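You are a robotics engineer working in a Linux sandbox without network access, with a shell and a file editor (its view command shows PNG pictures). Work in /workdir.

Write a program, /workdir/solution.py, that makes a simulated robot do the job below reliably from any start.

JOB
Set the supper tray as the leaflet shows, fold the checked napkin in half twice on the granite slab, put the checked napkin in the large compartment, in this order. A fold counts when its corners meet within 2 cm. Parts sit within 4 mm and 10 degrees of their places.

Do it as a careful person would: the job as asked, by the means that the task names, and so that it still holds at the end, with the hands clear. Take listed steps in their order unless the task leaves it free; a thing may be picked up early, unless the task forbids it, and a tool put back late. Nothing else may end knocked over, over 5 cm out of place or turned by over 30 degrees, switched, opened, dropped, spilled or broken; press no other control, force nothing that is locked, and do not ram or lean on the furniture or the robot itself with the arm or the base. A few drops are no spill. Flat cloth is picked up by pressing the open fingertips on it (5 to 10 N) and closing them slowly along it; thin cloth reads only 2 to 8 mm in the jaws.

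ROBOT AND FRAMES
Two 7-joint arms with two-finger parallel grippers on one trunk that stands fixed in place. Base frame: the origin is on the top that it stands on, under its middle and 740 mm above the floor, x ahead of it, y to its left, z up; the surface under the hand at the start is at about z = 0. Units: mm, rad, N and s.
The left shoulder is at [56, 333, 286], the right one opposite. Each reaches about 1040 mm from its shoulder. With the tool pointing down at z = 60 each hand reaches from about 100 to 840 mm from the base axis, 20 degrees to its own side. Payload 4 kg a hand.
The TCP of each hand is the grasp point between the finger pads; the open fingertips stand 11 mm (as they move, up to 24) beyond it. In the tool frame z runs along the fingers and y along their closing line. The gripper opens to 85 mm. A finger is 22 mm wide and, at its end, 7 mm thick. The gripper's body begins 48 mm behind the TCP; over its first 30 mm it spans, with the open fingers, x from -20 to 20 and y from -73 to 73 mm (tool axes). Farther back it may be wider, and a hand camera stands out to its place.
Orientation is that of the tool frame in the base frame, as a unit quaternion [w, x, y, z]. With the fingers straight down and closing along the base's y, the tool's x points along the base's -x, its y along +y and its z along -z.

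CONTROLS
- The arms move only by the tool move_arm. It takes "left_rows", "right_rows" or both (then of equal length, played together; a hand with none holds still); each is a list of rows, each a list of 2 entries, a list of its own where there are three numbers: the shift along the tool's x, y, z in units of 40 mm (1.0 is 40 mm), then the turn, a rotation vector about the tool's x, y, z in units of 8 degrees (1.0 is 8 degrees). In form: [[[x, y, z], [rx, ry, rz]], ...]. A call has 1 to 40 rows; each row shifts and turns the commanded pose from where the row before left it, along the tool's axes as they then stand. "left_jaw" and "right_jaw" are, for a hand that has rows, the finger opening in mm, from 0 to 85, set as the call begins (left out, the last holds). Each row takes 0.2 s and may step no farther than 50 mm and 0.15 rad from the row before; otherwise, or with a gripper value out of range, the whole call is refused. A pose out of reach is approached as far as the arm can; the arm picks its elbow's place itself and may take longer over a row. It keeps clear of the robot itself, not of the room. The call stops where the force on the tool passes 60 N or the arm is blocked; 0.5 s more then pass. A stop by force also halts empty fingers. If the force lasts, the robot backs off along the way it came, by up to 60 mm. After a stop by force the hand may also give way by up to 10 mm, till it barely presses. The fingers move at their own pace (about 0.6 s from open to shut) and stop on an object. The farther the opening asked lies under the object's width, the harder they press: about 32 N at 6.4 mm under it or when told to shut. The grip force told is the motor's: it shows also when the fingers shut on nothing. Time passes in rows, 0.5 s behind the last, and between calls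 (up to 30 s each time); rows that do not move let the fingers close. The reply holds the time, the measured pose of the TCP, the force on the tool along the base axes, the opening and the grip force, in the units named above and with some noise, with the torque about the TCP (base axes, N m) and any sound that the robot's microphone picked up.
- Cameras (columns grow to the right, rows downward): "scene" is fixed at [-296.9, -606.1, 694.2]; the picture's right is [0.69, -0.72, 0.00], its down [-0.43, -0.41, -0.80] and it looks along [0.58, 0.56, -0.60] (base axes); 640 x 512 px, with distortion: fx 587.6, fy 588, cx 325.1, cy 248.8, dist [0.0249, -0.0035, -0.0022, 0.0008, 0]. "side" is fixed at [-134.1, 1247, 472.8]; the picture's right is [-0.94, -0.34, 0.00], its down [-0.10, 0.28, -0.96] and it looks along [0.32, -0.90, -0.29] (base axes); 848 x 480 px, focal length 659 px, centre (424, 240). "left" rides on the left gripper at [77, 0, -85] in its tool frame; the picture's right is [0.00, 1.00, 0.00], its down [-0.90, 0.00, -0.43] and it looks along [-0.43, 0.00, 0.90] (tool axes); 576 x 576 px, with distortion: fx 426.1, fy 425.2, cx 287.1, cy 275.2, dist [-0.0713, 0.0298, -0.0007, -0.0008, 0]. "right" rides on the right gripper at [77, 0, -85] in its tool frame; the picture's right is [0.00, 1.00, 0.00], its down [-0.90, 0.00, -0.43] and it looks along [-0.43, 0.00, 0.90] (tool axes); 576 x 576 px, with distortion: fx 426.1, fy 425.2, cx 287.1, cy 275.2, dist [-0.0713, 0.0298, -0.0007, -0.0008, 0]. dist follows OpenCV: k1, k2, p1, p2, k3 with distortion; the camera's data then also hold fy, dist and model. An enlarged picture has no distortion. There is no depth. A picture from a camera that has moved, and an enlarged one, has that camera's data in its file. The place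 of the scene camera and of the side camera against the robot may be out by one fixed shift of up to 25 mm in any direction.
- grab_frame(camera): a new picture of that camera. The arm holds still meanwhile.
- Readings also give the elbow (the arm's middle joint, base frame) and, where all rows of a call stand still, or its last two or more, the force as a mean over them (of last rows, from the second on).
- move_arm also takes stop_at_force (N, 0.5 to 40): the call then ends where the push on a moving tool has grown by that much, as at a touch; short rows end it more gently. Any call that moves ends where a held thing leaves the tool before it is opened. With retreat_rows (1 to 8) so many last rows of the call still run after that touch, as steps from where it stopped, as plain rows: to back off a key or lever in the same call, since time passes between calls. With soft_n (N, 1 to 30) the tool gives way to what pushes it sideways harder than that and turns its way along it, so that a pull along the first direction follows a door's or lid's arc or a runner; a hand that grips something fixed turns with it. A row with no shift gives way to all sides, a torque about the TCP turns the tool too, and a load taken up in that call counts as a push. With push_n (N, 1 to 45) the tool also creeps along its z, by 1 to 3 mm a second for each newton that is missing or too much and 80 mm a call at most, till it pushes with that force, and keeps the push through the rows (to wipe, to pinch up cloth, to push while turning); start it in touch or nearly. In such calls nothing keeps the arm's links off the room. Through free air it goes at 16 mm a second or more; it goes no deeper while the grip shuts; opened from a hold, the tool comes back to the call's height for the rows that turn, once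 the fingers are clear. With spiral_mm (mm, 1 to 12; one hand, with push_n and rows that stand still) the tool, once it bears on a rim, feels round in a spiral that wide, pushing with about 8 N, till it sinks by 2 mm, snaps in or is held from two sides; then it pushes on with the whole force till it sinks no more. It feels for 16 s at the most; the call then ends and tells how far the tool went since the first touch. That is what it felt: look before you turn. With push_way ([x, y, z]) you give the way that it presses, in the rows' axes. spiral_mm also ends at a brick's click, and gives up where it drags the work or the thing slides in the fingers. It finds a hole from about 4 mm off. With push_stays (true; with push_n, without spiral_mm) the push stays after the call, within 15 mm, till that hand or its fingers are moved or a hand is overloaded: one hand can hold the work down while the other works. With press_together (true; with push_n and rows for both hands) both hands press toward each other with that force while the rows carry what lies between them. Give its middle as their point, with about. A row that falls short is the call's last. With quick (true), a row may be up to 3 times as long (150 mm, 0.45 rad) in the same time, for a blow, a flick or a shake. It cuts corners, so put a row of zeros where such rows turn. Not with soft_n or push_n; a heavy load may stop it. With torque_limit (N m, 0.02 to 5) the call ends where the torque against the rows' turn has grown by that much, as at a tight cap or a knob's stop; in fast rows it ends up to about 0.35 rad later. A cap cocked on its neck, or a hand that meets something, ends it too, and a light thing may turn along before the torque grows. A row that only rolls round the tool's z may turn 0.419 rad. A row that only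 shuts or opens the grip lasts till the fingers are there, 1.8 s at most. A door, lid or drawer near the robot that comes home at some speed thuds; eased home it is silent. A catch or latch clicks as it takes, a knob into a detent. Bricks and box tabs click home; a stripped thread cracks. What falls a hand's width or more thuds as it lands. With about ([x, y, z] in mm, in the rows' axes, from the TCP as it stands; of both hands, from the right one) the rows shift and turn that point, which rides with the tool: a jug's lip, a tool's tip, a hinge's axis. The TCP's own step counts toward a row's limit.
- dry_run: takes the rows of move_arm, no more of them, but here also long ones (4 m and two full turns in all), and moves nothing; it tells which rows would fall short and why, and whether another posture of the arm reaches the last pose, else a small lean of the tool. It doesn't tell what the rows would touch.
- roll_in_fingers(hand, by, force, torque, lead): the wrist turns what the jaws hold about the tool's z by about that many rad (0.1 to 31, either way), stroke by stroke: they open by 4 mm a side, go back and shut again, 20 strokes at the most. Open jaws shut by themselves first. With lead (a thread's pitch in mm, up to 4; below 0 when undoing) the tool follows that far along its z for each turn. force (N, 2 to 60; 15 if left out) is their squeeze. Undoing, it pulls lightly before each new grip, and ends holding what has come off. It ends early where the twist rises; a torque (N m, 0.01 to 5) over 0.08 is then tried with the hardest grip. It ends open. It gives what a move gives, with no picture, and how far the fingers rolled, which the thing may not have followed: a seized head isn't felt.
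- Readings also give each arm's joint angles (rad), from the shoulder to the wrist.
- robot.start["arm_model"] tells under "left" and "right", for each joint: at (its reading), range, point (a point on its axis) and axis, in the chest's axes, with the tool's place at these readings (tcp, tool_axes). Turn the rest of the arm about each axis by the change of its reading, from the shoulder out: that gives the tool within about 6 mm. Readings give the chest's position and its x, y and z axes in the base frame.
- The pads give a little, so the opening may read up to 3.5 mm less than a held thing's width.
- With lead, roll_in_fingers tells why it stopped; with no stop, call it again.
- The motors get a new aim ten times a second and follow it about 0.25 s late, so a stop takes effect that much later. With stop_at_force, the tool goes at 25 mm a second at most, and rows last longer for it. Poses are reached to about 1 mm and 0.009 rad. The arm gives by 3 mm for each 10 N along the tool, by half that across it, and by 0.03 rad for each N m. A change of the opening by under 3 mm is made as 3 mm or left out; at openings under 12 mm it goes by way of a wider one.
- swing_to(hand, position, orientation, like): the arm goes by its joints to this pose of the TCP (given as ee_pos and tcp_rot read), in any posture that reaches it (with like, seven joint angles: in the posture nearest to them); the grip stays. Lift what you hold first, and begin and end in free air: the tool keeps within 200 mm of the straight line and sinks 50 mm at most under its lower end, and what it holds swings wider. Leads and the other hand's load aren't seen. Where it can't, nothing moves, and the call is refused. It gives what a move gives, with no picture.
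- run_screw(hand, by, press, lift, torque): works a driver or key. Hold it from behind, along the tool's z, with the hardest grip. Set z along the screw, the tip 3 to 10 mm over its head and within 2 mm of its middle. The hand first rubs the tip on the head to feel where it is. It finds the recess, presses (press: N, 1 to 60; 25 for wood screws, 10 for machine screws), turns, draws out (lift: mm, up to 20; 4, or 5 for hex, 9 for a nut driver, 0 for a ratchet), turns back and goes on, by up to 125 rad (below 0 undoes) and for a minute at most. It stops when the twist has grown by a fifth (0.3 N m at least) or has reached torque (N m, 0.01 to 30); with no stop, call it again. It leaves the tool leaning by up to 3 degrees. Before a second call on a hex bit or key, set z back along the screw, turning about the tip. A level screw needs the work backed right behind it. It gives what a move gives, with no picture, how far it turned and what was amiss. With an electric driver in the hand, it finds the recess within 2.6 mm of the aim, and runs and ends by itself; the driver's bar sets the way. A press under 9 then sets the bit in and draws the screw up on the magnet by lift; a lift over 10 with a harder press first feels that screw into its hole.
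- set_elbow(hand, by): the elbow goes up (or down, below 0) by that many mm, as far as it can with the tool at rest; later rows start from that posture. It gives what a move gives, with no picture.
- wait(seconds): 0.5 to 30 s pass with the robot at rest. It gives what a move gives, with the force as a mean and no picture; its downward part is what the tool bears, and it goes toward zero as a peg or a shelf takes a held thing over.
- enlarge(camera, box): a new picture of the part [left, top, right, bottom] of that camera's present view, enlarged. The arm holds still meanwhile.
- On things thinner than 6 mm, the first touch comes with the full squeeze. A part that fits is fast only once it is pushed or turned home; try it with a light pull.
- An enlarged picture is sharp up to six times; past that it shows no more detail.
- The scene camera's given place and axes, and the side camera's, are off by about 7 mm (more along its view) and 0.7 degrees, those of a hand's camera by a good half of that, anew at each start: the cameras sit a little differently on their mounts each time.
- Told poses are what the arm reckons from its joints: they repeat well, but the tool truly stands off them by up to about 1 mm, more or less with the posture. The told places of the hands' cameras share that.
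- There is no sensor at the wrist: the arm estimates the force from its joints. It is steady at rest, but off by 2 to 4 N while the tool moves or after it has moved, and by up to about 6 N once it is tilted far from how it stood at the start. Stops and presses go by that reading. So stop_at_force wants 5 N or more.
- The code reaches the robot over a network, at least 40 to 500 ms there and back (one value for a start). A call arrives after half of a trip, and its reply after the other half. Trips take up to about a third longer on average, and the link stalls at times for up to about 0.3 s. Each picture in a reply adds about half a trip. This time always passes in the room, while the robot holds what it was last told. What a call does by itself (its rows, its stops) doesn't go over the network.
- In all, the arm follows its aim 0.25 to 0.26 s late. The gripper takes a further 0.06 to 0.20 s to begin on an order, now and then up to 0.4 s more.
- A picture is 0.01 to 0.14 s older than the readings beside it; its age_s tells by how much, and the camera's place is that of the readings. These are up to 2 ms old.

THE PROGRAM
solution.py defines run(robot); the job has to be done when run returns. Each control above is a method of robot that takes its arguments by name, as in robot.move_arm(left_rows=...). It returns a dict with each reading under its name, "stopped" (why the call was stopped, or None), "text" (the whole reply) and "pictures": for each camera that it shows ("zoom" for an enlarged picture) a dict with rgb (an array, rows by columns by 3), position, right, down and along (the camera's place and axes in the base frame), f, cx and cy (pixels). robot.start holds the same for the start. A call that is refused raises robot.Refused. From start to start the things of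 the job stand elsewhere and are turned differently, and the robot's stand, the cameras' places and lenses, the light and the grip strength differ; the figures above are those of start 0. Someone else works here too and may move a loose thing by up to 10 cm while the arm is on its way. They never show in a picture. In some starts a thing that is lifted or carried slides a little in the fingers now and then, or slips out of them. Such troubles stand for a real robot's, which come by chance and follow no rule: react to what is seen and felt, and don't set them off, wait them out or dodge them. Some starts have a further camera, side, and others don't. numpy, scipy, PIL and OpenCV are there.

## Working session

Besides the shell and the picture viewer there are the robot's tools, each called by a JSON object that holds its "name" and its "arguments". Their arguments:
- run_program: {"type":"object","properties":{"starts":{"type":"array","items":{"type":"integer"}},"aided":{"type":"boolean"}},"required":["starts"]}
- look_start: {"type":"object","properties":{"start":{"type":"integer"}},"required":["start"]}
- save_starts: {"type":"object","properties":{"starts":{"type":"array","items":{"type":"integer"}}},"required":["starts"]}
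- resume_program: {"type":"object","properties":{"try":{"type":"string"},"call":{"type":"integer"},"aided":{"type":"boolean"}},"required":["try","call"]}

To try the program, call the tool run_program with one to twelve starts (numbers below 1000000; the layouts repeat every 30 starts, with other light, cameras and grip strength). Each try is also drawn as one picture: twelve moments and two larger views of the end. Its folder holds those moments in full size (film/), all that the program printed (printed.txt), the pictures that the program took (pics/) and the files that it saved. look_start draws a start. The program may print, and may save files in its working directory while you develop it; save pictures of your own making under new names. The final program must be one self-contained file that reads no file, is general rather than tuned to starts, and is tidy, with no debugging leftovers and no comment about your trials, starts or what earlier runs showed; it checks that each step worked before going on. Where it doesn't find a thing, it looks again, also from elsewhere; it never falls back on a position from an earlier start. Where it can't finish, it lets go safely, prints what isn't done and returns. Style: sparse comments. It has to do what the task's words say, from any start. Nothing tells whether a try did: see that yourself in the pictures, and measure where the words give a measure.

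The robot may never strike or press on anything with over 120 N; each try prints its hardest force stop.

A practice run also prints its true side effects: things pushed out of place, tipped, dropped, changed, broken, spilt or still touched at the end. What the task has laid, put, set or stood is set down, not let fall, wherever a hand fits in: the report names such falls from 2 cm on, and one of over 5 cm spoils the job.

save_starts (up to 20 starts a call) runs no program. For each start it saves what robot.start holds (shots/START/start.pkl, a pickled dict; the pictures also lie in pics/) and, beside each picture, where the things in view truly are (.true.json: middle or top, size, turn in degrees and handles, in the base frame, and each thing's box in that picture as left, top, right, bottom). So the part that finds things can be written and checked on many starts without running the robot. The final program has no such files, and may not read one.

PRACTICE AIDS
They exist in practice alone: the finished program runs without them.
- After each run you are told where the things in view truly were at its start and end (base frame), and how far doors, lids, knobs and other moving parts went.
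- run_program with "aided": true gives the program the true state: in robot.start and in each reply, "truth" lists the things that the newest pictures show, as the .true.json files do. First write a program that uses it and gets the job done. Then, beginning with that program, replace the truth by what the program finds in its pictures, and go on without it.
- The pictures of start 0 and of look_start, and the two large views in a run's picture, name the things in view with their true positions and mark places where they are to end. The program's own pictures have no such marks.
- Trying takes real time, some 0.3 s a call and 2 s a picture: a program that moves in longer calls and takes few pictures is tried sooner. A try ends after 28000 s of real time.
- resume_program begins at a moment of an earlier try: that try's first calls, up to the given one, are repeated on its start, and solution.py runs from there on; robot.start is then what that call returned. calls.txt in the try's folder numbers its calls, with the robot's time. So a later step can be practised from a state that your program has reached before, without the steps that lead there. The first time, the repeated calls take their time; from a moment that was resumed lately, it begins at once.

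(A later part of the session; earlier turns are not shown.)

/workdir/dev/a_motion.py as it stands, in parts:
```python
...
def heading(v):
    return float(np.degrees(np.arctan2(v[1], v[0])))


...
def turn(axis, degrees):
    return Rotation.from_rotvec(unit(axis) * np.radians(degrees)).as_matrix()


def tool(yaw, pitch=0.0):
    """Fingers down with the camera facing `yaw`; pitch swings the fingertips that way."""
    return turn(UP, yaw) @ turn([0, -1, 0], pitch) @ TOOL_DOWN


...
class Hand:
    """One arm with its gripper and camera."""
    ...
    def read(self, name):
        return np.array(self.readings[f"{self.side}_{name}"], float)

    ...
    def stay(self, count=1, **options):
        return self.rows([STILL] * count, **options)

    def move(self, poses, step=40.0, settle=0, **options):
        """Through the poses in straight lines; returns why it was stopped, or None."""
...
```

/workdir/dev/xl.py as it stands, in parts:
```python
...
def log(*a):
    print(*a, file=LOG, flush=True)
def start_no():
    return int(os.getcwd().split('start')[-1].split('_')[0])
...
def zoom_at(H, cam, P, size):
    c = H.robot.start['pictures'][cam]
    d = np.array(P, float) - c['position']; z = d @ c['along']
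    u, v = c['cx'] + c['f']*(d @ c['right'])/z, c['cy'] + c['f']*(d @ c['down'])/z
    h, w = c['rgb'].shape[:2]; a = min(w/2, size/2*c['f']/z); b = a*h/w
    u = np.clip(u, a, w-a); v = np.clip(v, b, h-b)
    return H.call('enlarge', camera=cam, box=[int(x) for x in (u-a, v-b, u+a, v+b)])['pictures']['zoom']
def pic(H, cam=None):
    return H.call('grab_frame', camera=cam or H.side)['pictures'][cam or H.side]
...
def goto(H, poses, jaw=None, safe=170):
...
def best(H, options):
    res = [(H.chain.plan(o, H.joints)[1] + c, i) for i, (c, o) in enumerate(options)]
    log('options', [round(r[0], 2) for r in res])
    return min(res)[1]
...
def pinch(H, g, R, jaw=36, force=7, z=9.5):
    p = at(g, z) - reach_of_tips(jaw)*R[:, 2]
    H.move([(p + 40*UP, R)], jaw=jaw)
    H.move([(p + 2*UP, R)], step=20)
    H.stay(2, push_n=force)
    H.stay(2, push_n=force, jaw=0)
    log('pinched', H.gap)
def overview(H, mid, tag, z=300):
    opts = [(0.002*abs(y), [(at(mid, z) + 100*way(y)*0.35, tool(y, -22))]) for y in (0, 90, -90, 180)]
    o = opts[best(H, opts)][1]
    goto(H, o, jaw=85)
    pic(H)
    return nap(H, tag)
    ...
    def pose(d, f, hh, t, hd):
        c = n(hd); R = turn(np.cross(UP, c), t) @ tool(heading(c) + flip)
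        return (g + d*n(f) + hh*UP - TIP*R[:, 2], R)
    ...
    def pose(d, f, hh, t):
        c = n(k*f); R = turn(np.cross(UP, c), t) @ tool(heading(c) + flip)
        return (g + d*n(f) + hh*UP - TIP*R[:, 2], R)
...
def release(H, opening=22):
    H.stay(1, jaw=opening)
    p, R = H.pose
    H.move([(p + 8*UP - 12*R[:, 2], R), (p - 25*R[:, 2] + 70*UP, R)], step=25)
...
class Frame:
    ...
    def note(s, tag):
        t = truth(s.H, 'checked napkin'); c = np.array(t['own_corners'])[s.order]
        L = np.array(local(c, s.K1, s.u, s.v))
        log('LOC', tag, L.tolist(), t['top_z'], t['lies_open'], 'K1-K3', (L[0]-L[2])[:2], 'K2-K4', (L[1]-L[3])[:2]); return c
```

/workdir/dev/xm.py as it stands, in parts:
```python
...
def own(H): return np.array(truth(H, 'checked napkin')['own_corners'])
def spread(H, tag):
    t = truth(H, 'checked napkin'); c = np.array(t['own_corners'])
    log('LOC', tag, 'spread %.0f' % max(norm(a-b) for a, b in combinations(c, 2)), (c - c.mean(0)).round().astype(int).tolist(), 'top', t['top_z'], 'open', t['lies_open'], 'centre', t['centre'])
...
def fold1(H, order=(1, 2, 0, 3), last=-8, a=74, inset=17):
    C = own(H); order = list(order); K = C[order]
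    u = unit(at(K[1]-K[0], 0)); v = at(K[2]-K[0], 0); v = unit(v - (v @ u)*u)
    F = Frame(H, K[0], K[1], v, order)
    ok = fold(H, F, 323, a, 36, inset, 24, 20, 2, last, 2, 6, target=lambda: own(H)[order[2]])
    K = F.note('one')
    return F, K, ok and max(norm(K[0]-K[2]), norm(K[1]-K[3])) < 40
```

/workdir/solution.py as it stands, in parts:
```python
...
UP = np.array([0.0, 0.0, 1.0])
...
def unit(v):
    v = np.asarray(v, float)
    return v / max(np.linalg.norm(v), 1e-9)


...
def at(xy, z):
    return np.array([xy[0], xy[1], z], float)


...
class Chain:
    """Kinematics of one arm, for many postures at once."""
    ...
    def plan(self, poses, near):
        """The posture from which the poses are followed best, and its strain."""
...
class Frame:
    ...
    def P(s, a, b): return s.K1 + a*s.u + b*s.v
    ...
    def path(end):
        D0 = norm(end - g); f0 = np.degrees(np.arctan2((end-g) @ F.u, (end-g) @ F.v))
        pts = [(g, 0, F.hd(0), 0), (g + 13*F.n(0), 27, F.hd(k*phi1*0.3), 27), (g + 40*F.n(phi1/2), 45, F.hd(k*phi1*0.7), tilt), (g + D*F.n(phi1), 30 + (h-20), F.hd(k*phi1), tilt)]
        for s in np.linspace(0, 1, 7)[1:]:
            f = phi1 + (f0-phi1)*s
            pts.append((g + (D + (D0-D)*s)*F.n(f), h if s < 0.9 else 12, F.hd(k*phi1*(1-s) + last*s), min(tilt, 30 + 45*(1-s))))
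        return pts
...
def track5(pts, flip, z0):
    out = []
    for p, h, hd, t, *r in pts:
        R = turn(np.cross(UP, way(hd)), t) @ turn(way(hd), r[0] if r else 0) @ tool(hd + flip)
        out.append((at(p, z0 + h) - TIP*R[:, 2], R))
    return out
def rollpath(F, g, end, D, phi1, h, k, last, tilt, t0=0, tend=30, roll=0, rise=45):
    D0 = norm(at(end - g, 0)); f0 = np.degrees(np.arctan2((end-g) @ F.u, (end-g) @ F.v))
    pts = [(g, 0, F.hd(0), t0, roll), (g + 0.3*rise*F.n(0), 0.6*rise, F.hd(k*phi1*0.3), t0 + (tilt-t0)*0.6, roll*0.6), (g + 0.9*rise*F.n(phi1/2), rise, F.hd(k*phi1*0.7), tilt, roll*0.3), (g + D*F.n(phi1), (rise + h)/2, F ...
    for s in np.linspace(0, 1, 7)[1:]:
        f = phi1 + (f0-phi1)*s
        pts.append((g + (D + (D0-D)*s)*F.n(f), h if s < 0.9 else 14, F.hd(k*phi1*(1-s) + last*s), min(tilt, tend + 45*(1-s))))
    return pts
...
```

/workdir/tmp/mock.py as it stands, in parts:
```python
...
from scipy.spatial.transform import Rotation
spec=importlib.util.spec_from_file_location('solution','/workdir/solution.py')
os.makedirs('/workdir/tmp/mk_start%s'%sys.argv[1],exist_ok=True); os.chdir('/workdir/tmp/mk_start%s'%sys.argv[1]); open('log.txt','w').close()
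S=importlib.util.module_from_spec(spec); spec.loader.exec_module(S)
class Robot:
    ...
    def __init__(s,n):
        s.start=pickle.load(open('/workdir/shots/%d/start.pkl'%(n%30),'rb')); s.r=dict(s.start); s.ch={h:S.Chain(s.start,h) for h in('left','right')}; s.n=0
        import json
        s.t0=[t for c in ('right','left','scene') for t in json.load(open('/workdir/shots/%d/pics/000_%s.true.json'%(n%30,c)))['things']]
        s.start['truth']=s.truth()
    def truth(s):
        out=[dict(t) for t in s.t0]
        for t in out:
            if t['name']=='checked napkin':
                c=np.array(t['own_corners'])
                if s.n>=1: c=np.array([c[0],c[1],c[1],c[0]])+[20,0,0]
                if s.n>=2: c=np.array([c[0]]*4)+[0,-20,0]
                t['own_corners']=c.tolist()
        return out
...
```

```bash
cd /workdir; cat > tmp/t.py <<'EOF'
import pickle,sys,json,os; sys.path.insert(0,'/workdir'); os.chdir('/workdir/tmp')
from solution import *
C0=np.array([[209, -634, 9], [202, -958, 9], [525, -972, 9], [532, -648, 9.]])-[371,-806,0]
N=['NL','NR','FR','FL']
for s,c,O in ((6,(371,-806),'NR>NL FL>NL'),(3,(371,-593),'NR>FR FL>FR'),(23,(371,-523),'NR>FR FL>FR'),(0,(371,-240),'FR>FL NL>FL'),(13,(406,-205),'FR>FL NL>FL NR>NL FL>NL'),(2,(371,-169),'FR>FL NL>FL NR>NL FL>NL'),(7,(406,-134),'FR>FL NL>FL NR>NL FL>NL')):
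    st=pickle.load(open('/workdir/shots/%d/start.pkl'%s,'rb')); C=C0+[c[0],c[1],0]
    chs={h:Chain(st,h) for h in ('right','left')}
    for o in O.split():
        i,j=N.index(o[:2]),N.index(o[3:]); K1,K3,K2=C[i],C[j],C[(2*i-j)%4]
        u=unit(at(K2-K1,0)); v=at(K3-K1,0); v=unit(v-(v@u)*u); F=Frame(None,K1,K2,v,None)
        A,B=F.P(-18,302),F.P(304,312); row=[]
        for far in (0,1):
            a,b=(B,A) if far else (A,B); vv=unit(b-a); uu=-v
            G=Frame(None,a,a+uu,vv,None); G2=Frame(None,a+156*uu,a,vv,None); sg=np.sign(np.cross(vv,UP)@uu)
            for kind in ('edge','loop'):
                res=''
                for h in chs:
                    if h=='left' and c[1]<-300: continue
                    bt=0
                    for t in (45,38,30,20):
                        if kind=='edge': r=min(chs[h].plan(track5(rollpath(G,G.P(58,15),G.P(58,275),190,10,25,2,-8,t,-4,min(30,t)),f,10),np.zeros(7))[1] for f in (90,-90))
                        else: r=chs[h].plan(track5(rollpath(G2,G2.P(15,18),G2.P(15,300),220,20,30,2,0,t,-10,t,roll=sg*10),0,10),np.zeros(7))[1]
                        if r<0.9: bt=t; break
                    res+=' %s%d'%(h[0],bt)
                row.append('end%d %s%s'%(far,kind,res))
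        print(c,o,' | '.join(row))
EOF
python tmp/t.py
```

```text
(371, -806) NR>NL end0 edge r30 | end0 loop r20 | end1 edge r45 | end1 loop r38
(371, -806) FL>NL end0 edge r20 | end0 loop r0 | end1 edge r45 | end1 loop r0
(371, -593) NR>FR end0 edge r45 | end0 loop r45 | end1 edge r45 | end1 loop r30
(371, -593) FL>FR end0 edge r38 | end0 loop r45 | end1 edge r38 | end1 loop r0
(371, -523) NR>FR end0 edge r45 | end0 loop r45 | end1 edge r45 | end1 loop r38
(371, -523) FL>FR end0 edge r20 | end0 loop r0 | end1 edge r45 | end1 loop r0
(371, -240) FR>FL end0 edge r0 l45 | end0 loop r0 l0 | end1 edge r45 l0 | end1 loop r0 l0
(371, -240) NL>FL end0 edge r45 l0 | end0 loop r45 l0 | end1 edge r45 l0 | end1 loop r45 l0
(406, -205) FR>FL end0 edge r20 l45 | end0 loop r0 l0 | end1 edge r38 l0 | end1 loop r0 l0
(406, -205) NL>FL end0 edge r45 l0 | end0 loop r45 l0 | end1 edge r45 l0 | end1 loop r38 l0
(406, -205) NR>NL end0 edge r45 l20 | end0 loop r0 l0 | end1 edge r0 l45 | end1 loop r0 l0
(406, -205) FL>NL end0 edge r38 l0 | end0 loop r0 l0 | end1 edge r45 l0 | end1 loop r45 l0
(371, -169) FR>FL end0 edge r20 l45 | end0 loop r0 l0 | end1 edge r45 l20 | end1 loop r0 l0
(371, -169) NL>FL end0 edge r45 l0 | end0 loop r45 l0 | end1 edge r45 l0 | end1 loop r38 l45
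(371, -169) NR>NL end0 edge r45 l30 | end0 loop r0 l0 | end1 edge r0 l45 | end1 loop r0 l0
(371, -169) FL>NL end0 edge r0 l0 | end0 loop r0 l0 | end1 edge r0 l45 | end1 loop r45 l0
(406, -134) FR>FL end0 edge r30 l45 | end0 loop r0 l0 | end1 edge r30 l20 | end1 loop r0 l0
(406, -134) NL>FL end0 edge r45 l0 | end0 loop r45 l0 | end1 edge r45 l0 | end1 loop r30 l45
(406, -134) NR>NL end0 edge r38 l30 | end0 loop r0 l0 | end1 edge r20 l45 | end1 loop r0 l0
(406, -134) FL>NL end0 edge r0 l20 | end0 loop r0 l0 | end1 edge r45 l45 | end1 loop r45 l0
```

```bash
cd /workdir; cat > dev/x12.py <<'EOF'
V = [('edge', 0, 0, 58, 10), ('edge', 0, -4, 58, 10), ('edge', 0, -8, 45, 15), ('edge', 1, -4, 58, 10), ('edge', 0, -5, 75, 0),
     ('loop', 0, 0, 18, 20), ('loop', 0, 25, 18, 20), ('loop', 0, 25, 12, 5), ('loop', 1, 10, 12, 25), ('lift', 14, 44, 0, 0), ('lift', 14, 60, 25, 0), ('lift', 35, 60, 15, 0)]
def lay(e, d, ell, tilt, drag=30, h_end=10, roll=0):
    hd = heading(d); s = e - (ell + drag)*d
    return [(s, ell + 25, hd, 0, roll), (s + 15*d, ell + 3, hd, tilt*0.3, roll), (s + (25 + ell*0.35)*d, ell*0.68, hd, tilt*0.7, roll), (e - ell*0.3*d, ell*0.33, hd, tilt, roll*0.6), (e, h_end, hd, tilt, 0)]
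def lift(H, F, K, b, jaw, roll):
    K1, K2, K3, K4 = K; d = -unit(at(K4-K3, 0)); w = F.v; hd = heading(d); sg = np.sign(np.cross(d, UP) @ w)
    M = at((K3 + K4)/2, 0) - (152 - b)*w; ell = np.hypot(161 - jaw/2, 155 - b); e = at((K3 + K4)/2, 0) - 130*w + 110*d
    pts = [(M, 0, hd, 0, 0), (M + 5*w, 60, hd, 0, sg*roll*0.3), (M + 30*w, 140, hd, 0, sg*roll*0.7), (M + 70*w, ell + 30, hd, 0, sg*roll)] + lay(e, d, ell, 35, 40, 10, sg*roll)
    fl = (90, -90)[best(H, [(0, track5(pts, f, 10.5)) for f in (90, -90)])]
    W = track5(pts, fl, 10.5)
    goto(H, W, jaw=jaw, safe=130)
    pinch(H, M, W[0][1], jaw, 8, 10.5); pic(H); F.note('grip')
    H.move(W[1:4], step=25); spread(H, 'hang'); zoom_at(H, 'scene', H.pose[0] - 100*UP, 400)
    H.move(W[4:5], step=25); H.stay(2)
    H.move(W[5:], step=25); spread(H, 'held'); zoom_at(H, 'scene', H.pose[0] - 30*UP, 400)
    release(H, 30)
    overview(H, e - 100*d, 'two'); F.note('two'); spread(H, 'two')
def run(robot):
    H = Hand(robot, dict(robot.start), 'right'); s = start_no(); i = (s//30) % 12
    kind, far, t0, a, phi = V[i]; log('variant', V[i])
    F, (K1, K2, K3, K4), ok = fold1(H, [1, 0, 2, 3])
    if not ok: return
    if kind == 'lift': return lift(H, F, (K1, K2, K3, K4), far, t0, a)
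    if far: K1, K2, K3, K4 = K2, K1, K4, K3
    idx = ([1, 2, 0, 3], [0, 3, 1, 2])[far]
    v = unit(at(K4-K3, 0)); u = -F.v; u = unit(u - (u @ v)*v)
    target = lambda: at(own(H)[idx[2:]].mean(0), 0)
    if kind == 'edge':
        base = at(K3, 0) + min(0, (K1-K3) @ v)*v; G = Frame(H, base, base + u, v, idx); jaw = 38; inset = 15; m = inset + jaw/2
        g = G.P(a, inset); D = 2*((161 - m - 2)*np.cos(np.radians(phi)) - a*np.sin(np.radians(phi)))*0.85
        ends = lambda T: T + a*u - (m - 4)*v
        path = lambda T, tilt: rollpath(G, g, ends(T), D, phi, 25, 2, -8, tilt, t0, min(30, tilt))
        opts = [(t, f) for t in (45, 38, 30) for f in (90, -90)]
    else:
        base = at((K1 + K3)/2, 0) + (150 if far else 156)*u; G = Frame(H, base, base - u, v, idx); jaw = 44
        sg = np.sign(np.cross(v, UP) @ u)
        g = G.P(15, a); D = 2*((161 - a)*np.cos(np.radians(phi)) - 15*np.sin(np.radians(phi)))*0.85
        ends = lambda T: T + 140*u - (a + 2)*v
        path = lambda T, tilt: rollpath(G, g, ends(T), D, phi, 30, 2, 0, tilt, -10, tilt, roll=sg*t0)
        opts = [(t, 0) for t in (55, 45, 38, 30)]
    T0 = target() - 18*v
    tilt, fl = opts[best(H, [(0.02*(60 - t) + 5*(H.chain.plan(track5(path(T0, t), f, 10.5), H.joints)[1] > 0.9), track5(path(T0, t), f, 10.5)) for t, f in opts])]
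    log('variant tilt', tilt)
    W = track5(path(T0, tilt), fl, 10.5)
    goto(H, W, jaw=jaw, safe=130)
    if kind == 'edge':
        pinch(H, g, W[0][1], jaw, 8, 10.5)
    else:
        p, R = W[0]; p = p + (3 + (jaw/2 + 7)*np.sin(np.radians(t0)) - 2)*UP
        H.move([(p + 40*UP, R)], jaw=jaw); H.move([(p, R)], step=15); H.stay(2, jaw=0); log('pinched', H.gap)
    pic(H); G.note('grip')
    H.move(W[1:4], step=25); zoom_at(H, 'scene', H.pose[0] - 30*UP, 380); G.note('mid')
    W = track5(path(target(), tilt), fl, 10.5)
    H.move(W[4:], step=25); zoom_at(H, 'scene', H.pose[0] - 30*UP, 380); G.note('held')
    release(H, 28)
    overview(H, target() - 40*v + 60*u, 'two'); G.note('two'); spread(H, 'two')
EOF
sed -i "s/c=np.array(\[c\[0\],c\[1\],c\[1\],c\[0\]\])+\[20,0,0\]/c=np.array([c[3],c[2],c[2],c[3]])+[-20,0,0]/" tmp/mock.py
cat dev/a_motion.py dev/xl.py dev/xm.py dev/x12.py > solution.py
for i in 0 2 3 5 6 8 9 10; do python tmp/mock.py $((2524+30*i)) 2>&1 | tail -1; grep -E "^variant|^plan" tmp/mk_start$((2524+30*i))/log.txt | cut -c1-36| tr '\n' ';'; echo; done; python -c "
print([2524+30*i for i in range(12)])
exec(open('dev/a_motion.py').read())
d=np.array([0,-1,0.]);w=np.array([1,0,0.]);sg=np.sign(np.cross(d,UP)@w);print((turn(d,sg*25)@tool(0))[:,2])"
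```

```text
variant ('edge', 0, 0, 58, 10);plan strain 0.42646580336347184;variant tilt 45;plan strain 0.08191839252154037;plan strain 0.0;
variant ('edge', 0, -8, 45, 15);plan strain 0.42646580336347184;variant tilt 30;plan strain 0.006594728724338403;plan strain 0.0;
variant ('edge', 1, -4, 58, 10);plan strain 0.42646580336347184;variant tilt 45;plan strain 0.47918612636719876;plan strain 0.0;
variant ('loop', 0, 0, 18, 20);plan strain 0.42646580336347184;variant tilt 38;plan strain 0.06779437845755314;plan strain 0.0;
variant ('loop', 0, 25, 18, 20);plan strain 0.42646580336347184;variant tilt 55;plan strain 0.1911839901997507;plan strain 0.0;
variant ('loop', 1, 10, 12, 25);plan strain 0.42646580336347184;variant tilt 55;plan strain 1.1551946889432345;plan strain 0.0;
variant ('lift', 14, 44, 0, 0);plan strain 0.42646580336347184;plan strain 0.22078528179677684;plan strain 0.05725900867505882;
variant ('lift', 14, 60, 25, 0);plan strain 0.42646580336347184;plan strain 0.22318224033447354;plan strain 0.05725900867505882;
[2524, 2554, 2584, 2614, 2644, 2674, 2704, 2734, 2764, 2794, 2824, 2854]
[-0.42261826  0.         -0.90630779]
```

```bash
cd /workdir; sed -i "s/('loop', 1, 10, 12, 25)/('loop', 0, 12, 30, 12)/" dev/x12.py; cat dev/a_motion.py dev/xl.py dev/xm.py dev/x12.py > solution.py
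```

```text
(no output)
```

{"name": "run_program", "arguments": {"starts": [2524,2554,2584,2614,2644,2674,2704,2734,2764,2794,2824,2854], "aided": true}}

```text
start 2524: the program ran to its end; ended at 30 s after 12 calls; force stops 0; side effects: none; picture: runs/015_start2524/film.png
truly, at the start (base frame, mm): soup cup middle [143.0, 6.0, 34.0], turned -72.0 degrees; soup cup cover middle [373.0, -22.0, 17.0], turned -105.0 degrees; salt pot middle [442.0, 121.0, 27.0], turned -176.0 degrees; pepper pot middle [480.0, 65.0, 27.0], turned 71.0 degrees; relish dish middle [505.0, 169.0, 16.0], turned 58.0 degrees; beech soup spoon middle [283.0, 100.0, 7.0], turned -77.0 degrees; checked napkin middle [371.0, -594.0, 8.0], its own corners [[209.0, -422.0, 9.0], [202.0, -746.0, 9.0], [525.0, -759.0, 9.0], [532.0, -436.0, 9.0]], 100% lying open; granite slab top [371.0, -593.0, 8.0], turned -91.0 degrees; large compartment top [301.0, -192.0, 6.0], turned -91.0 degrees; supper tray middle [357.0, -223.0, 9.0], turned -91.0 degrees; leaflet middle [646.0, -178.0, 133.0], turned -91.0 degrees; empanada middle [422.0, 271.0, 23.0], turned -88.0 degrees; empanada middle [340.0, 272.0, 23.0], turned -97.0 degrees; walnut board middle [340.0, 272.0, 6.0], turned -91.0 degrees; empanada middle [258.0, 273.0, 23.0], turned -86.0 degrees
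truly, at the end (base frame, mm): soup cup middle [143.0, 6.0, 34.0], turned -72.0 degrees; soup cup cover middle [373.0, -22.0, 17.0], turned -105.0 degrees; salt pot middle [442.0, 121.0, 27.0], turned -176.0 degrees; pepper pot middle [480.0, 65.0, 27.0], turned 71.0 degrees; relish dish middle [505.0, 169.0, 16.0], turned 58.0 degrees; beech soup spoon middle [283.0, 100.0, 7.0], turned -77.0 degrees; checked napkin middle [432.0, -610.0, 12.0], its own corners [[527.0, -466.0, 9.0], [456.0, -731.0, 9.0], [504.0, -773.0, 9.0], [516.0, -450.0, 9.0]], 53% lying open; granite slab top [371.0, -593.0, 8.0], turned -91.0 degrees; large compartment top [301.0, -192.0, 6.0], turned -91.0 degrees; supper tray middle [357.0, -223.0, 9.0], turned -91.0 degrees; leaflet middle [646.0, -178.0, 133.0], turned -91.0 degrees; empanada middle [422.0, 271.0, 23.0], turned -88.0 degrees; walnut board middle [340.0, 272.0, 6.0], turned -91.0 degrees

start 2554: the program ran to its end; ended at 30 s after 12 calls; force stops 0; side effects: none; picture: runs/015_start2554/film.png
truly, at the start (base frame, mm): soup cup middle [143.0, 6.0, 34.0], turned -72.0 degrees; soup cup cover middle [373.0, -22.0, 17.0], turned -105.0 degrees; salt pot middle [442.0, 121.0, 27.0], turned -176.0 degrees; pepper pot middle [480.0, 65.0, 27.0], turned 71.0 degrees; relish dish middle [505.0, 169.0, 16.0], turned 58.0 degrees; beech soup spoon middle [283.0, 100.0, 7.0], turned -77.0 degrees; checked napkin middle [371.0, -594.0, 8.0], its own corners [[209.0, -422.0, 9.0], [202.0, -746.0, 9.0], [525.0, -759.0, 9.0], [532.0, -436.0, 9.0]], 100% lying open; granite slab top [371.0, -593.0, 8.0], turned -91.0 degrees; large compartment top [301.0, -192.0, 6.0], turned -91.0 degrees;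 supper tray middle [357.0, -223.0, 9.0], turned -91.0 degrees; leaflet middle [646.0, -178.0, 133.0], turned -91.0 degrees; empanada middle [422.0, 271.0, 23.0], turned -88.0 degrees; empanada middle [340.0, 272.0, 23.0], turned -97.0 degrees; walnut board middle [340.0, 272.0, 6.0], turned -91.0 degrees; empanada middle [258.0, 273.0, 23.0], turned -86.0 degrees
truly, at the end (base frame, mm): soup cup middle [143.0, 6.0, 34.0], turned -72.0 degrees; soup cup cover middle [373.0, -22.0, 17.0], turned -105.0 degrees; salt pot middle [442.0, 121.0, 27.0], turned -176.0 degrees; pepper pot middle [480.0, 65.0, 27.0], turned 71.0 degrees; relish dish middle [505.0, 169.0, 16.0], turned 58.0 degrees; beech soup spoon middle [283.0, 100.0, 7.0], turned -77.0 degrees; checked napkin middle [427.0, -618.0, 14.0], its own corners [[442.0, -460.0, 10.0], [427.0, -743.0, 42.0], [500.0, -777.0, 9.0], [515.0, -454.0, 9.0]], 49% lying open; granite slab top [371.0, -593.0, 8.0], turned -91.0 degrees; large compartment top [301.0, -192.0, 6.0], turned -91.0 degrees; supper tray middle [357.0, -223.0, 9.0], turned -91.0 degrees; leaflet middle [646.0, -178.0, 133.0], turned -91.0 degrees; empanada middle [422.0, 271.0, 23.0], turned -88.0 degrees; empanada middle [340.0, 272.0, 23.0], turned -97.0 degrees; walnut board middle [340.0, 272.0, 6.0], turned -91.0 degrees; empanada middle [258.0, 273.0, 23.0], turned -86.0 degrees

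start 2584: the program ran to its end; ended at 56 s after 28 calls; force stops 0; side effects: none; picture: runs/015_start2584/film.png
truly, at the start (base frame, mm): soup cup middle [143.0, 6.0, 34.0], turned -72.0 degrees; soup cup cover middle [373.0, -22.0, 17.0], turned -105.0 degrees; salt pot middle [442.0, 121.0, 27.0], turned -176.0 degrees; pepper pot middle [480.0, 65.0, 27.0], turned 71.0 degrees; relish dish middle [505.0, 169.0, 16.0], turned 58.0 degrees; beech soup spoon middle [283.0, 100.0, 7.0], turned -77.0 degrees; checked napkin middle [371.0, -594.0, 8.0], its own corners [[209.0, -422.0, 9.0], [202.0, -746.0, 9.0], [525.0, -759.0, 9.0], [532.0, -436.0, 9.0]], 100% lying open; granite slab top [371.0, -593.0, 8.0], turned -91.0 degrees; large compartment top [301.0, -192.0, 6.0], turned -91.0 degrees; supper tray middle [357.0, -223.0, 9.0], turned -91.0 degrees; leaflet middle [646.0, -178.0, 133.0], turned -91.0 degrees; empanada middle [422.0, 271.0, 23.0], turned -88.0 degrees; walnut board middle [340.0, 272.0, 6.0], turned -91.0 degrees; empanada middle [258.0, 273.0, 23.0], turned -86.0 degrees
truly, at the end (base frame, mm): soup cup middle [143.0, 6.0, 34.0], turned -72.0 degrees; soup cup cover middle [373.0, -22.0, 17.0], turned -105.0 degrees; salt pot middle [442.0, 121.0, 27.0], turned -176.0 degrees; pepper pot middle [480.0, 65.0, 27.0], turned 71.0 degrees; relish dish middle [505.0, 169.0, 16.0], turned 58.0 degrees; beech soup spoon middle [283.0, 100.0, 7.0], turned -77.0 degrees; checked napkin middle [438.0, -610.0, 11.0], its own corners [[531.0, -463.0, 9.0], [509.0, -755.0, 12.0], [509.0, -769.0, 9.0], [518.0, -448.0, 9.0]], 53% lying open; granite slab top [371.0, -593.0, 8.0], turned -91.0 degrees; large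 compartment top [301.0, -192.0, 6.0], turned -91.0 degrees; supper tray middle [357.0, -223.0, 9.0], turned -91.0 degrees; leaflet middle [646.0, -178.0, 133.0], turned -91.0 degrees; empanada middle [422.0, 271.0, 23.0], turned -88.0 degrees; walnut board middle [340.0, 272.0, 6.0], turned -91.0 degrees; empanada middle [258.0, 273.0, 23.0], turned -86.0 degrees

start 2614: the program ran to its end; ended at 30 s after 12 calls; force stops 0; side effects: none; picture: runs/015_start2614/film.png
truly, at the start (base frame, mm): soup cup middle [143.0, 6.0, 34.0], turned -72.0 degrees; soup cup cover middle [373.0, -22.0, 17.0], turned -105.0 degrees; salt pot middle [442.0, 121.0, 27.0], turned -176.0 degrees; pepper pot middle [480.0, 65.0, 27.0], turned 71.0 degrees; relish dish middle [505.0, 169.0, 16.0], turned 58.0 degrees; beech soup spoon middle [283.0, 100.0, 7.0], turned -77.0 degrees; checked napkin middle [371.0, -594.0, 8.0], its own corners [[209.0, -422.0, 9.0], [202.0, -746.0, 9.0], [525.0, -759.0, 9.0], [532.0, -436.0, 9.0]], 100% lying open; granite slab top [371.0, -593.0, 8.0], turned -91.0 degrees; large compartment top [301.0, -192.0, 6.0], turned -91.0 degrees; leaflet middle [646.0, -178.0, 133.0], turned -91.0 degrees; supper tray middle [357.0, -223.0, 9.0], turned -91.0 degrees; empanada middle [422.0, 271.0, 23.0], turned -88.0 degrees
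truly, at the end (base frame, mm): soup cup middle [143.0, 6.0, 34.0], turned -72.0 degrees; soup cup cover middle [373.0, -22.0, 17.0], turned -105.0 degrees; salt pot middle [442.0, 121.0, 27.0], turned -176.0 degrees; pepper pot middle [480.0, 65.0, 27.0], turned 71.0 degrees; relish dish middle [505.0, 169.0, 16.0], turned 58.0 degrees; beech soup spoon middle [283.0, 100.0, 7.0], turned -77.0 degrees; checked napkin middle [429.0, -612.0, 12.0], its own corners [[491.0, -451.0, 10.0], [472.0, -732.0, 10.0], [514.0, -777.0, 9.0], [521.0, -454.0, 9.0]], 58% lying open; granite slab top [371.0, -593.0, 8.0], turned -91.0 degrees; large compartment top [301.0, -192.0, 6.0], turned -91.0 degrees; leaflet middle [646.0, -178.0, 133.0], turned -91.0 degrees; supper tray middle [357.0, -223.0, 9.0], turned -91.0 degrees; empanada middle [422.0, 271.0, 23.0], turned -88.0 degrees

start 2644: the program ran to its end; ended at 30 s after 12 calls; force stops 0; side effects: none; picture: runs/015_start2644/film.png
truly, at the start (base frame, mm): soup cup middle [143.0, 6.0, 34.0], turned -72.0 degrees; soup cup cover middle [373.0, -22.0, 17.0], turned -105.0 degrees; salt pot middle [442.0, 121.0, 27.0], turned -176.0 degrees; pepper pot middle [480.0, 65.0, 27.0], turned 71.0 degrees; relish dish middle [505.0, 169.0, 16.0], turned 58.0 degrees; beech soup spoon middle [283.0, 100.0, 7.0], turned -77.0 degrees; checked napkin middle [371.0, -594.0, 8.0], its own corners [[209.0, -422.0, 9.0], [202.0, -746.0, 9.0], [525.0, -759.0, 9.0], [532.0, -436.0, 9.0]], 100% lying open; granite slab top [371.0, -593.0, 8.0], turned -91.0 degrees; large compartment top [301.0, -192.0, 6.0], turned -91.0 degrees; leaflet middle [646.0, -178.0, 133.0], turned -91.0 degrees;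 supper tray middle [357.0, -223.0, 9.0], turned -91.0 degrees
truly, at the end (base frame, mm): soup cup middle [143.0, 6.0, 34.0], turned -72.0 degrees; soup cup cover middle [373.0, -22.0, 17.0], turned -105.0 degrees; salt pot middle [442.0, 121.0, 27.0], turned -176.0 degrees; pepper pot middle [480.0, 65.0, 27.0], turned 71.0 degrees; relish dish middle [505.0, 169.0, 16.0], turned 58.0 degrees; beech soup spoon middle [283.0, 100.0, 7.0], turned -77.0 degrees; checked napkin middle [427.0, -612.0, 13.0], its own corners [[452.0, -455.0, 10.0], [474.0, -767.0, 26.0], [505.0, -769.0, 9.0], [508.0, -446.0, 9.0]], 50% lying open; granite slab top [371.0, -593.0, 8.0], turned -91.0 degrees; large compartment top [301.0, -192.0, 6.0], turned -91.0 degrees; leaflet middle [646.0, -178.0, 133.0], turned -91.0 degrees; supper tray middle [357.0, -223.0, 9.0], turned -91.0 degrees

start 2674: the program ran to its end; ended at 32 s after 12 calls; force stops 0; side effects: none; picture: runs/015_start2674/film.png
truly, at the start (base frame, mm): soup cup middle [143.0, 6.0, 34.0], turned -72.0 degrees; soup cup cover middle [373.0, -22.0, 17.0], turned -105.0 degrees; salt pot middle [442.0, 121.0, 27.0], turned -176.0 degrees; pepper pot middle [480.0, 65.0, 27.0], turned 71.0 degrees; relish dish middle [505.0, 169.0, 16.0], turned 58.0 degrees; beech soup spoon middle [283.0, 100.0, 7.0], turned -77.0 degrees; checked napkin middle [371.0, -594.0, 8.0], its own corners [[209.0, -422.0, 9.0], [202.0, -746.0, 9.0], [525.0, -759.0, 9.0], [532.0, -436.0, 9.0]], 100% lying open; granite slab top [371.0, -593.0, 8.0], turned -91.0 degrees; large compartment top [301.0, -192.0, 6.0], turned -91.0 degrees; leaflet middle [646.0, -178.0, 133.0], turned -91.0 degrees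; supper tray middle [357.0, -223.0, 9.0], turned -91.0 degrees; empanada middle [422.0, 271.0, 23.0], turned -88.0 degrees
truly, at the end (base frame, mm): soup cup middle [143.0, 6.0, 34.0], turned -72.0 degrees; soup cup cover middle [373.0, -22.0, 17.0], turned -105.0 degrees; salt pot middle [442.0, 121.0, 27.0], turned -176.0 degrees; pepper pot middle [480.0, 65.0, 27.0], turned 71.0 degrees; relish dish middle [505.0, 169.0, 16.0], turned 58.0 degrees; beech soup spoon middle [283.0, 100.0, 7.0], turned -77.0 degrees; checked napkin middle [429.0, -612.0, 12.0], its own corners [[503.0, -457.0, 10.0], [444.0, -742.0, 15.0], [507.0, -777.0, 9.0], [518.0, -454.0, 9.0]], 56% lying open; granite slab top [371.0, -593.0, 8.0], turned -91.0 degrees; large compartment top [301.0, -192.0, 6.0], turned -91.0 degrees; leaflet middle [646.0, -178.0, 133.0], turned -91.0 degrees; supper tray middle [357.0, -223.0, 9.0], turned -91.0 degrees; empanada middle [422.0, 271.0, 23.0], turned -88.0 degrees

start 2704: the program ran to its end; ended at 30 s after 12 calls; force stops 0; side effects: none; picture: runs/015_start2704/film.png
truly, at the start (base frame, mm): soup cup middle [143.0, 6.0, 34.0], turned -72.0 degrees; soup cup cover middle [373.0, -22.0, 17.0], turned -105.0 degrees; salt pot middle [442.0, 121.0, 27.0], turned -176.0 degrees; pepper pot middle [480.0, 65.0, 27.0], turned 71.0 degrees; relish dish middle [505.0, 169.0, 16.0], turned 58.0 degrees; beech soup spoon middle [283.0, 100.0, 7.0], turned -77.0 degrees; checked napkin middle [371.0, -594.0, 8.0], its own corners [[209.0, -422.0, 9.0], [202.0, -746.0, 9.0], [525.0, -759.0, 9.0], [532.0, -436.0, 9.0]], 100% lying open; granite slab top [371.0, -593.0, 8.0], turned -91.0 degrees; large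 compartment top [301.0, -192.0, 6.0], turned -91.0 degrees; supper tray middle [357.0, -223.0, 9.0], turned -91.0 degrees; leaflet middle [646.0, -178.0, 133.0], turned -91.0 degrees; empanada middle [422.0, 271.0, 23.0], turned -88.0 degrees; walnut board middle [340.0, 272.0, 6.0], turned -91.0 degrees; empanada middle [258.0, 273.0, 23.0], turned -86.0 degrees
truly, at the end (base frame, mm): soup cup middle [143.0, 6.0, 34.0], turned -72.0 degrees; soup cup cover middle [373.0, -22.0, 17.0], turned -105.0 degrees; salt pot middle [442.0, 121.0, 27.0], turned -176.0 degrees; pepper pot middle [480.0, 65.0, 27.0], turned 71.0 degrees; relish dish middle [505.0, 169.0, 16.0], turned 58.0 degrees; beech soup spoon middle [283.0, 100.0, 7.0], turned -77.0 degrees; checked napkin middle [430.0, -611.0, 13.0], its own corners [[466.0, -449.0, 9.0], [506.0, -756.0, 13.0], [507.0, -773.0, 9.0], [520.0, -450.0, 9.0]], 52% lying open; granite slab top [371.0, -593.0, 8.0], turned -91.0 degrees; large compartment top [301.0, -192.0, 6.0], turned -91.0 degrees; supper tray middle [357.0, -223.0, 9.0], turned -91.0 degrees; leaflet middle [646.0, -178.0, 133.0], turned -91.0 degrees; empanada middle [422.0, 271.0, 23.0], turned -88.0 degrees; empanada middle [340.0, 272.0, 23.0], turned -97.0 degrees; walnut board middle [340.0, 272.0, 6.0], turned -91.0 degrees; empanada middle [258.0, 273.0, 23.0], turned -86.0 degrees

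start 2734: the program ran to its end; ended at 30 s after 12 calls; force stops 0; side effects: none; picture: runs/015_start2734/film.png
truly, at the start (base frame, mm): soup cup middle [143.0, 6.0, 34.0], turned -72.0 degrees; soup cup cover middle [373.0, -22.0, 17.0], turned -105.0 degrees; salt pot middle [442.0, 121.0, 27.0], turned -176.0 degrees; pepper pot middle [480.0, 65.0, 27.0], turned 71.0 degrees; relish dish middle [505.0, 169.0, 16.0], turned 58.0 degrees; beech soup spoon middle [283.0, 100.0, 7.0], turned -77.0 degrees; checked napkin middle [371.0, -594.0, 8.0], its own corners [[209.0, -422.0, 9.0], [202.0, -746.0, 9.0], [525.0, -759.0, 9.0], [532.0, -436.0, 9.0]], 100% lying open; granite slab top [371.0, -593.0, 8.0], turned -91.0 degrees; large compartment top [301.0, -192.0, 6.0], turned -91.0 degrees; supper tray middle [357.0, -223.0, 9.0], turned -91.0 degrees; leaflet middle [646.0, -178.0, 133.0], turned -91.0 degrees; empanada middle [422.0, 271.0, 23.0], turned -88.0 degrees; walnut board middle [340.0, 272.0, 6.0], turned -91.0 degrees; empanada middle [258.0, 273.0, 23.0], turned -86.0 degrees
truly, at the end (base frame, mm): soup cup middle [143.0, 6.0, 34.0], turned -72.0 degrees; soup cup cover middle [373.0, -22.0, 17.0], turned -105.0 degrees; salt pot middle [442.0, 121.0, 27.0], turned -176.0 degrees; pepper pot middle [480.0, 65.0, 27.0], turned 71.0 degrees; relish dish middle [505.0, 169.0, 16.0], turned 58.0 degrees; beech soup spoon middle [283.0, 100.0, 7.0], turned -77.0 degrees; checked napkin middle [429.0, -611.0, 11.0], its own corners [[494.0, -450.0, 9.0], [466.0, -750.0, 16.0], [510.0, -778.0, 9.0], [522.0, -454.0, 9.0]], 57% lying open; granite slab top [371.0, -593.0, 8.0], turned -91.0 degrees; large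 compartment top [301.0, -192.0, 6.0], turned -91.0 degrees; supper tray middle [357.0, -223.0, 9.0], turned -91.0 degrees; leaflet middle [646.0, -178.0, 133.0], turned -91.0 degrees; empanada middle [422.0, 271.0, 23.0], turned -88.0 degrees; walnut board middle [340.0, 272.0, 6.0], turned -91.0 degrees; empanada middle [258.0, 273.0, 23.0], turned -86.0 degrees

start 2764: the program ran to its end; ended at 32 s after 12 calls; force stops 0; side effects: none; picture: runs/015_start2764/film.png
truly, at the start (base frame, mm): soup cup middle [143.0, 6.0, 34.0], turned -72.0 degrees; soup cup cover middle [373.0, -22.0, 17.0], turned -105.0 degrees; salt pot middle [442.0, 121.0, 27.0], turned -176.0 degrees; pepper pot middle [480.0, 65.0, 27.0], turned 71.0 degrees; relish dish middle [505.0, 169.0, 16.0], turned 58.0 degrees; beech soup spoon middle [283.0, 100.0, 7.0], turned -77.0 degrees; checked napkin middle [371.0, -594.0, 8.0], its own corners [[209.0, -422.0, 9.0], [202.0, -746.0, 9.0], [525.0, -759.0, 9.0], [532.0, -436.0, 9.0]], 100% lying open; granite slab top [371.0, -593.0, 8.0], turned -91.0 degrees; large compartment top [301.0, -192.0, 6.0], turned -91.0 degrees; leaflet middle [646.0, -178.0, 133.0], turned -91.0 degrees; supper tray middle [357.0, -223.0, 9.0], turned -91.0 degrees
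truly, at the end (base frame, mm): soup cup middle [143.0, 6.0, 34.0], turned -72.0 degrees; soup cup cover middle [373.0, -22.0, 17.0], turned -105.0 degrees; salt pot middle [442.0, 121.0, 27.0], turned -176.0 degrees; pepper pot middle [480.0, 65.0, 27.0], turned 71.0 degrees; relish dish middle [505.0, 169.0, 16.0], turned 58.0 degrees; beech soup spoon middle [283.0, 100.0, 7.0], turned -77.0 degrees; checked napkin middle [432.0, -613.0, 14.0], its own corners [[448.0, -460.0, 10.0], [451.0, -758.0, 32.0], [505.0, -770.0, 9.0], [515.0, -447.0, 9.0]], 49% lying open; granite slab top [371.0, -593.0, 8.0], turned -91.0 degrees; large compartment top [301.0, -192.0, 6.0], turned -91.0 degrees; leaflet middle [646.0, -178.0, 133.0], turned -91.0 degrees; supper tray middle [357.0, -223.0, 9.0], turned -91.0 degrees

start 2794: the program ran to its end; ended at 30 s after 12 calls; force stops 0; side effects: none; picture: runs/015_start2794/film.png
truly, at the start (base frame, mm): soup cup middle [143.0, 6.0, 34.0], turned -72.0 degrees; soup cup cover middle [373.0, -22.0, 17.0], turned -105.0 degrees; salt pot middle [442.0, 121.0, 27.0], turned -176.0 degrees; pepper pot middle [480.0, 65.0, 27.0], turned 71.0 degrees; relish dish middle [505.0, 169.0, 16.0], turned 58.0 degrees; beech soup spoon middle [283.0, 100.0, 7.0], turned -77.0 degrees; checked napkin middle [371.0, -594.0, 8.0], its own corners [[209.0, -422.0, 9.0], [202.0, -746.0, 9.0], [525.0, -759.0, 9.0], [532.0, -436.0, 9.0]], 100% lying open; granite slab top [371.0, -593.0, 8.0], turned -91.0 degrees; large compartment top [301.0, -192.0, 6.0], turned -91.0 degrees; leaflet middle [646.0, -178.0, 133.0], turned -91.0 degrees; supper tray middle [357.0, -223.0, 9.0], turned -91.0 degrees
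truly, at the end (base frame, mm): soup cup middle [143.0, 6.0, 34.0], turned -72.0 degrees; soup cup cover middle [373.0, -22.0, 17.0], turned -105.0 degrees; salt pot middle [442.0, 121.0, 27.0], turned -176.0 degrees; pepper pot middle [480.0, 65.0, 27.0], turned 71.0 degrees; relish dish middle [505.0, 169.0, 16.0], turned 58.0 degrees; beech soup spoon middle [283.0, 100.0, 7.0], turned -77.0 degrees; checked napkin middle [435.0, -611.0, 14.0], its own corners [[504.0, -460.0, 10.0], [468.0, -735.0, 9.0], [506.0, -773.0, 9.0], [519.0, -450.0, 9.0]], 51% lying open; granite slab top [371.0, -593.0, 8.0], turned -91.0 degrees; large compartment top [301.0, -192.0, 6.0], turned -91.0 degrees; leaflet middle [646.0, -178.0, 133.0], turned -91.0 degrees; supper tray middle [357.0, -223.0, 9.0], turned -91.0 degrees

start 2824: the program ran to its end; ended at 33 s after 12 calls; force stops 0; side effects: none; picture: runs/015_start2824/film.png
truly, at the start (base frame, mm): soup cup middle [143.0, 6.0, 34.0], turned -72.0 degrees; soup cup cover middle [373.0, -22.0, 17.0], turned -105.0 degrees; salt pot middle [442.0, 121.0, 27.0], turned -176.0 degrees; pepper pot middle [480.0, 65.0, 27.0], turned 71.0 degrees; relish dish middle [505.0, 169.0, 16.0], turned 58.0 degrees; beech soup spoon middle [283.0, 100.0, 7.0], turned -77.0 degrees; checked napkin middle [371.0, -594.0, 8.0], its own corners [[209.0, -422.0, 9.0], [202.0, -746.0, 9.0], [525.0, -759.0, 9.0], [532.0, -436.0, 9.0]], 100% lying open; granite slab top [371.0, -593.0, 8.0], turned -91.0 degrees; large compartment top [301.0, -192.0, 6.0], turned -91.0 degrees; leaflet middle [646.0, -178.0, 133.0], turned -91.0 degrees; supper tray middle [357.0, -223.0, 9.0], turned -91.0 degrees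; empanada middle [422.0, 271.0, 23.0], turned -88.0 degrees; empanada middle [340.0, 272.0, 23.0], turned -97.0 degrees
truly, at the end (base frame, mm): soup cup middle [143.0, 6.0, 34.0], turned -72.0 degrees; soup cup cover middle [373.0, -22.0, 17.0], turned -105.0 degrees; salt pot middle [442.0, 121.0, 27.0], turned -176.0 degrees; pepper pot middle [480.0, 65.0, 27.0], turned 71.0 degrees; relish dish middle [505.0, 169.0, 16.0], turned 58.0 degrees; beech soup spoon middle [283.0, 100.0, 7.0], turned -77.0 degrees; checked napkin middle [432.0, -611.0, 12.0], its own corners [[519.0, -463.0, 9.0], [445.0, -742.0, 14.0], [505.0, -775.0, 9.0], [518.0, -452.0, 9.0]], 54% lying open; granite slab top [371.0, -593.0, 8.0], turned -91.0 degrees; large compartment top [301.0, -192.0, 6.0], turned -91.0 degrees; leaflet middle [646.0, -178.0, 133.0], turned -91.0 degrees; supper tray middle [357.0, -223.0, 9.0], turned -91.0 degrees; empanada middle [422.0, 271.0, 23.0], turned -88.0 degrees; empanada middle [340.0, 272.0, 23.0], turned -97.0 degrees

start 2854: the program ran to its end; ended at 34 s after 12 calls; force stops 0; side effects: none; picture: runs/015_start2854/film.png
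truly, at the start (base frame, mm): soup cup middle [143.0, 6.0, 34.0], turned -72.0 degrees; soup cup cover middle [373.0, -22.0, 17.0], turned -105.0 degrees; salt pot middle [442.0, 121.0, 27.0], turned -176.0 degrees; pepper pot middle [480.0, 65.0, 27.0], turned 71.0 degrees; relish dish middle [505.0, 169.0, 16.0], turned 58.0 degrees; beech soup spoon middle [283.0, 100.0, 7.0], turned -77.0 degrees; checked napkin middle [371.0, -594.0, 8.0], its own corners [[209.0, -422.0, 9.0], [202.0, -746.0, 9.0], [525.0, -759.0, 9.0], [532.0, -436.0, 9.0]], 100% lying open; granite slab top [371.0, -593.0, 8.0], turned -91.0 degrees; large compartment top [301.0, -192.0, 6.0], turned -91.0 degrees; leaflet middle [646.0, -178.0, 133.0], turned -91.0 degrees; supper tray middle [357.0, -223.0, 9.0], turned -91.0 degrees; empanada middle [422.0, 271.0, 23.0], turned -88.0 degrees
truly, at the end (base frame, mm): soup cup middle [143.0, 6.0, 34.0], turned -72.0 degrees; soup cup cover middle [373.0, -22.0, 17.0], turned -105.0 degrees; salt pot middle [442.0, 121.0, 27.0], turned -176.0 degrees; pepper pot middle [480.0, 65.0, 27.0], turned 71.0 degrees; relish dish middle [505.0, 169.0, 16.0], turned 58.0 degrees; beech soup spoon middle [283.0, 100.0, 7.0], turned -77.0 degrees; checked napkin middle [437.0, -608.0, 12.0], its own corners [[535.0, -465.0, 9.0], [482.0, -736.0, 9.0], [506.0, -771.0, 9.0], [518.0, -447.0, 9.0]], 53% lying open; granite slab top [371.0, -593.0, 8.0], turned -91.0 degrees; large compartment top [301.0, -192.0, 6.0], turned -91.0 degrees; leaflet middle [646.0, -178.0, 133.0], turned -91.0 degrees; supper tray middle [357.0, -223.0, 9.0], turned -91.0 degrees; empanada middle [422.0, 271.0, 23.0], turned -88.0 degrees
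```

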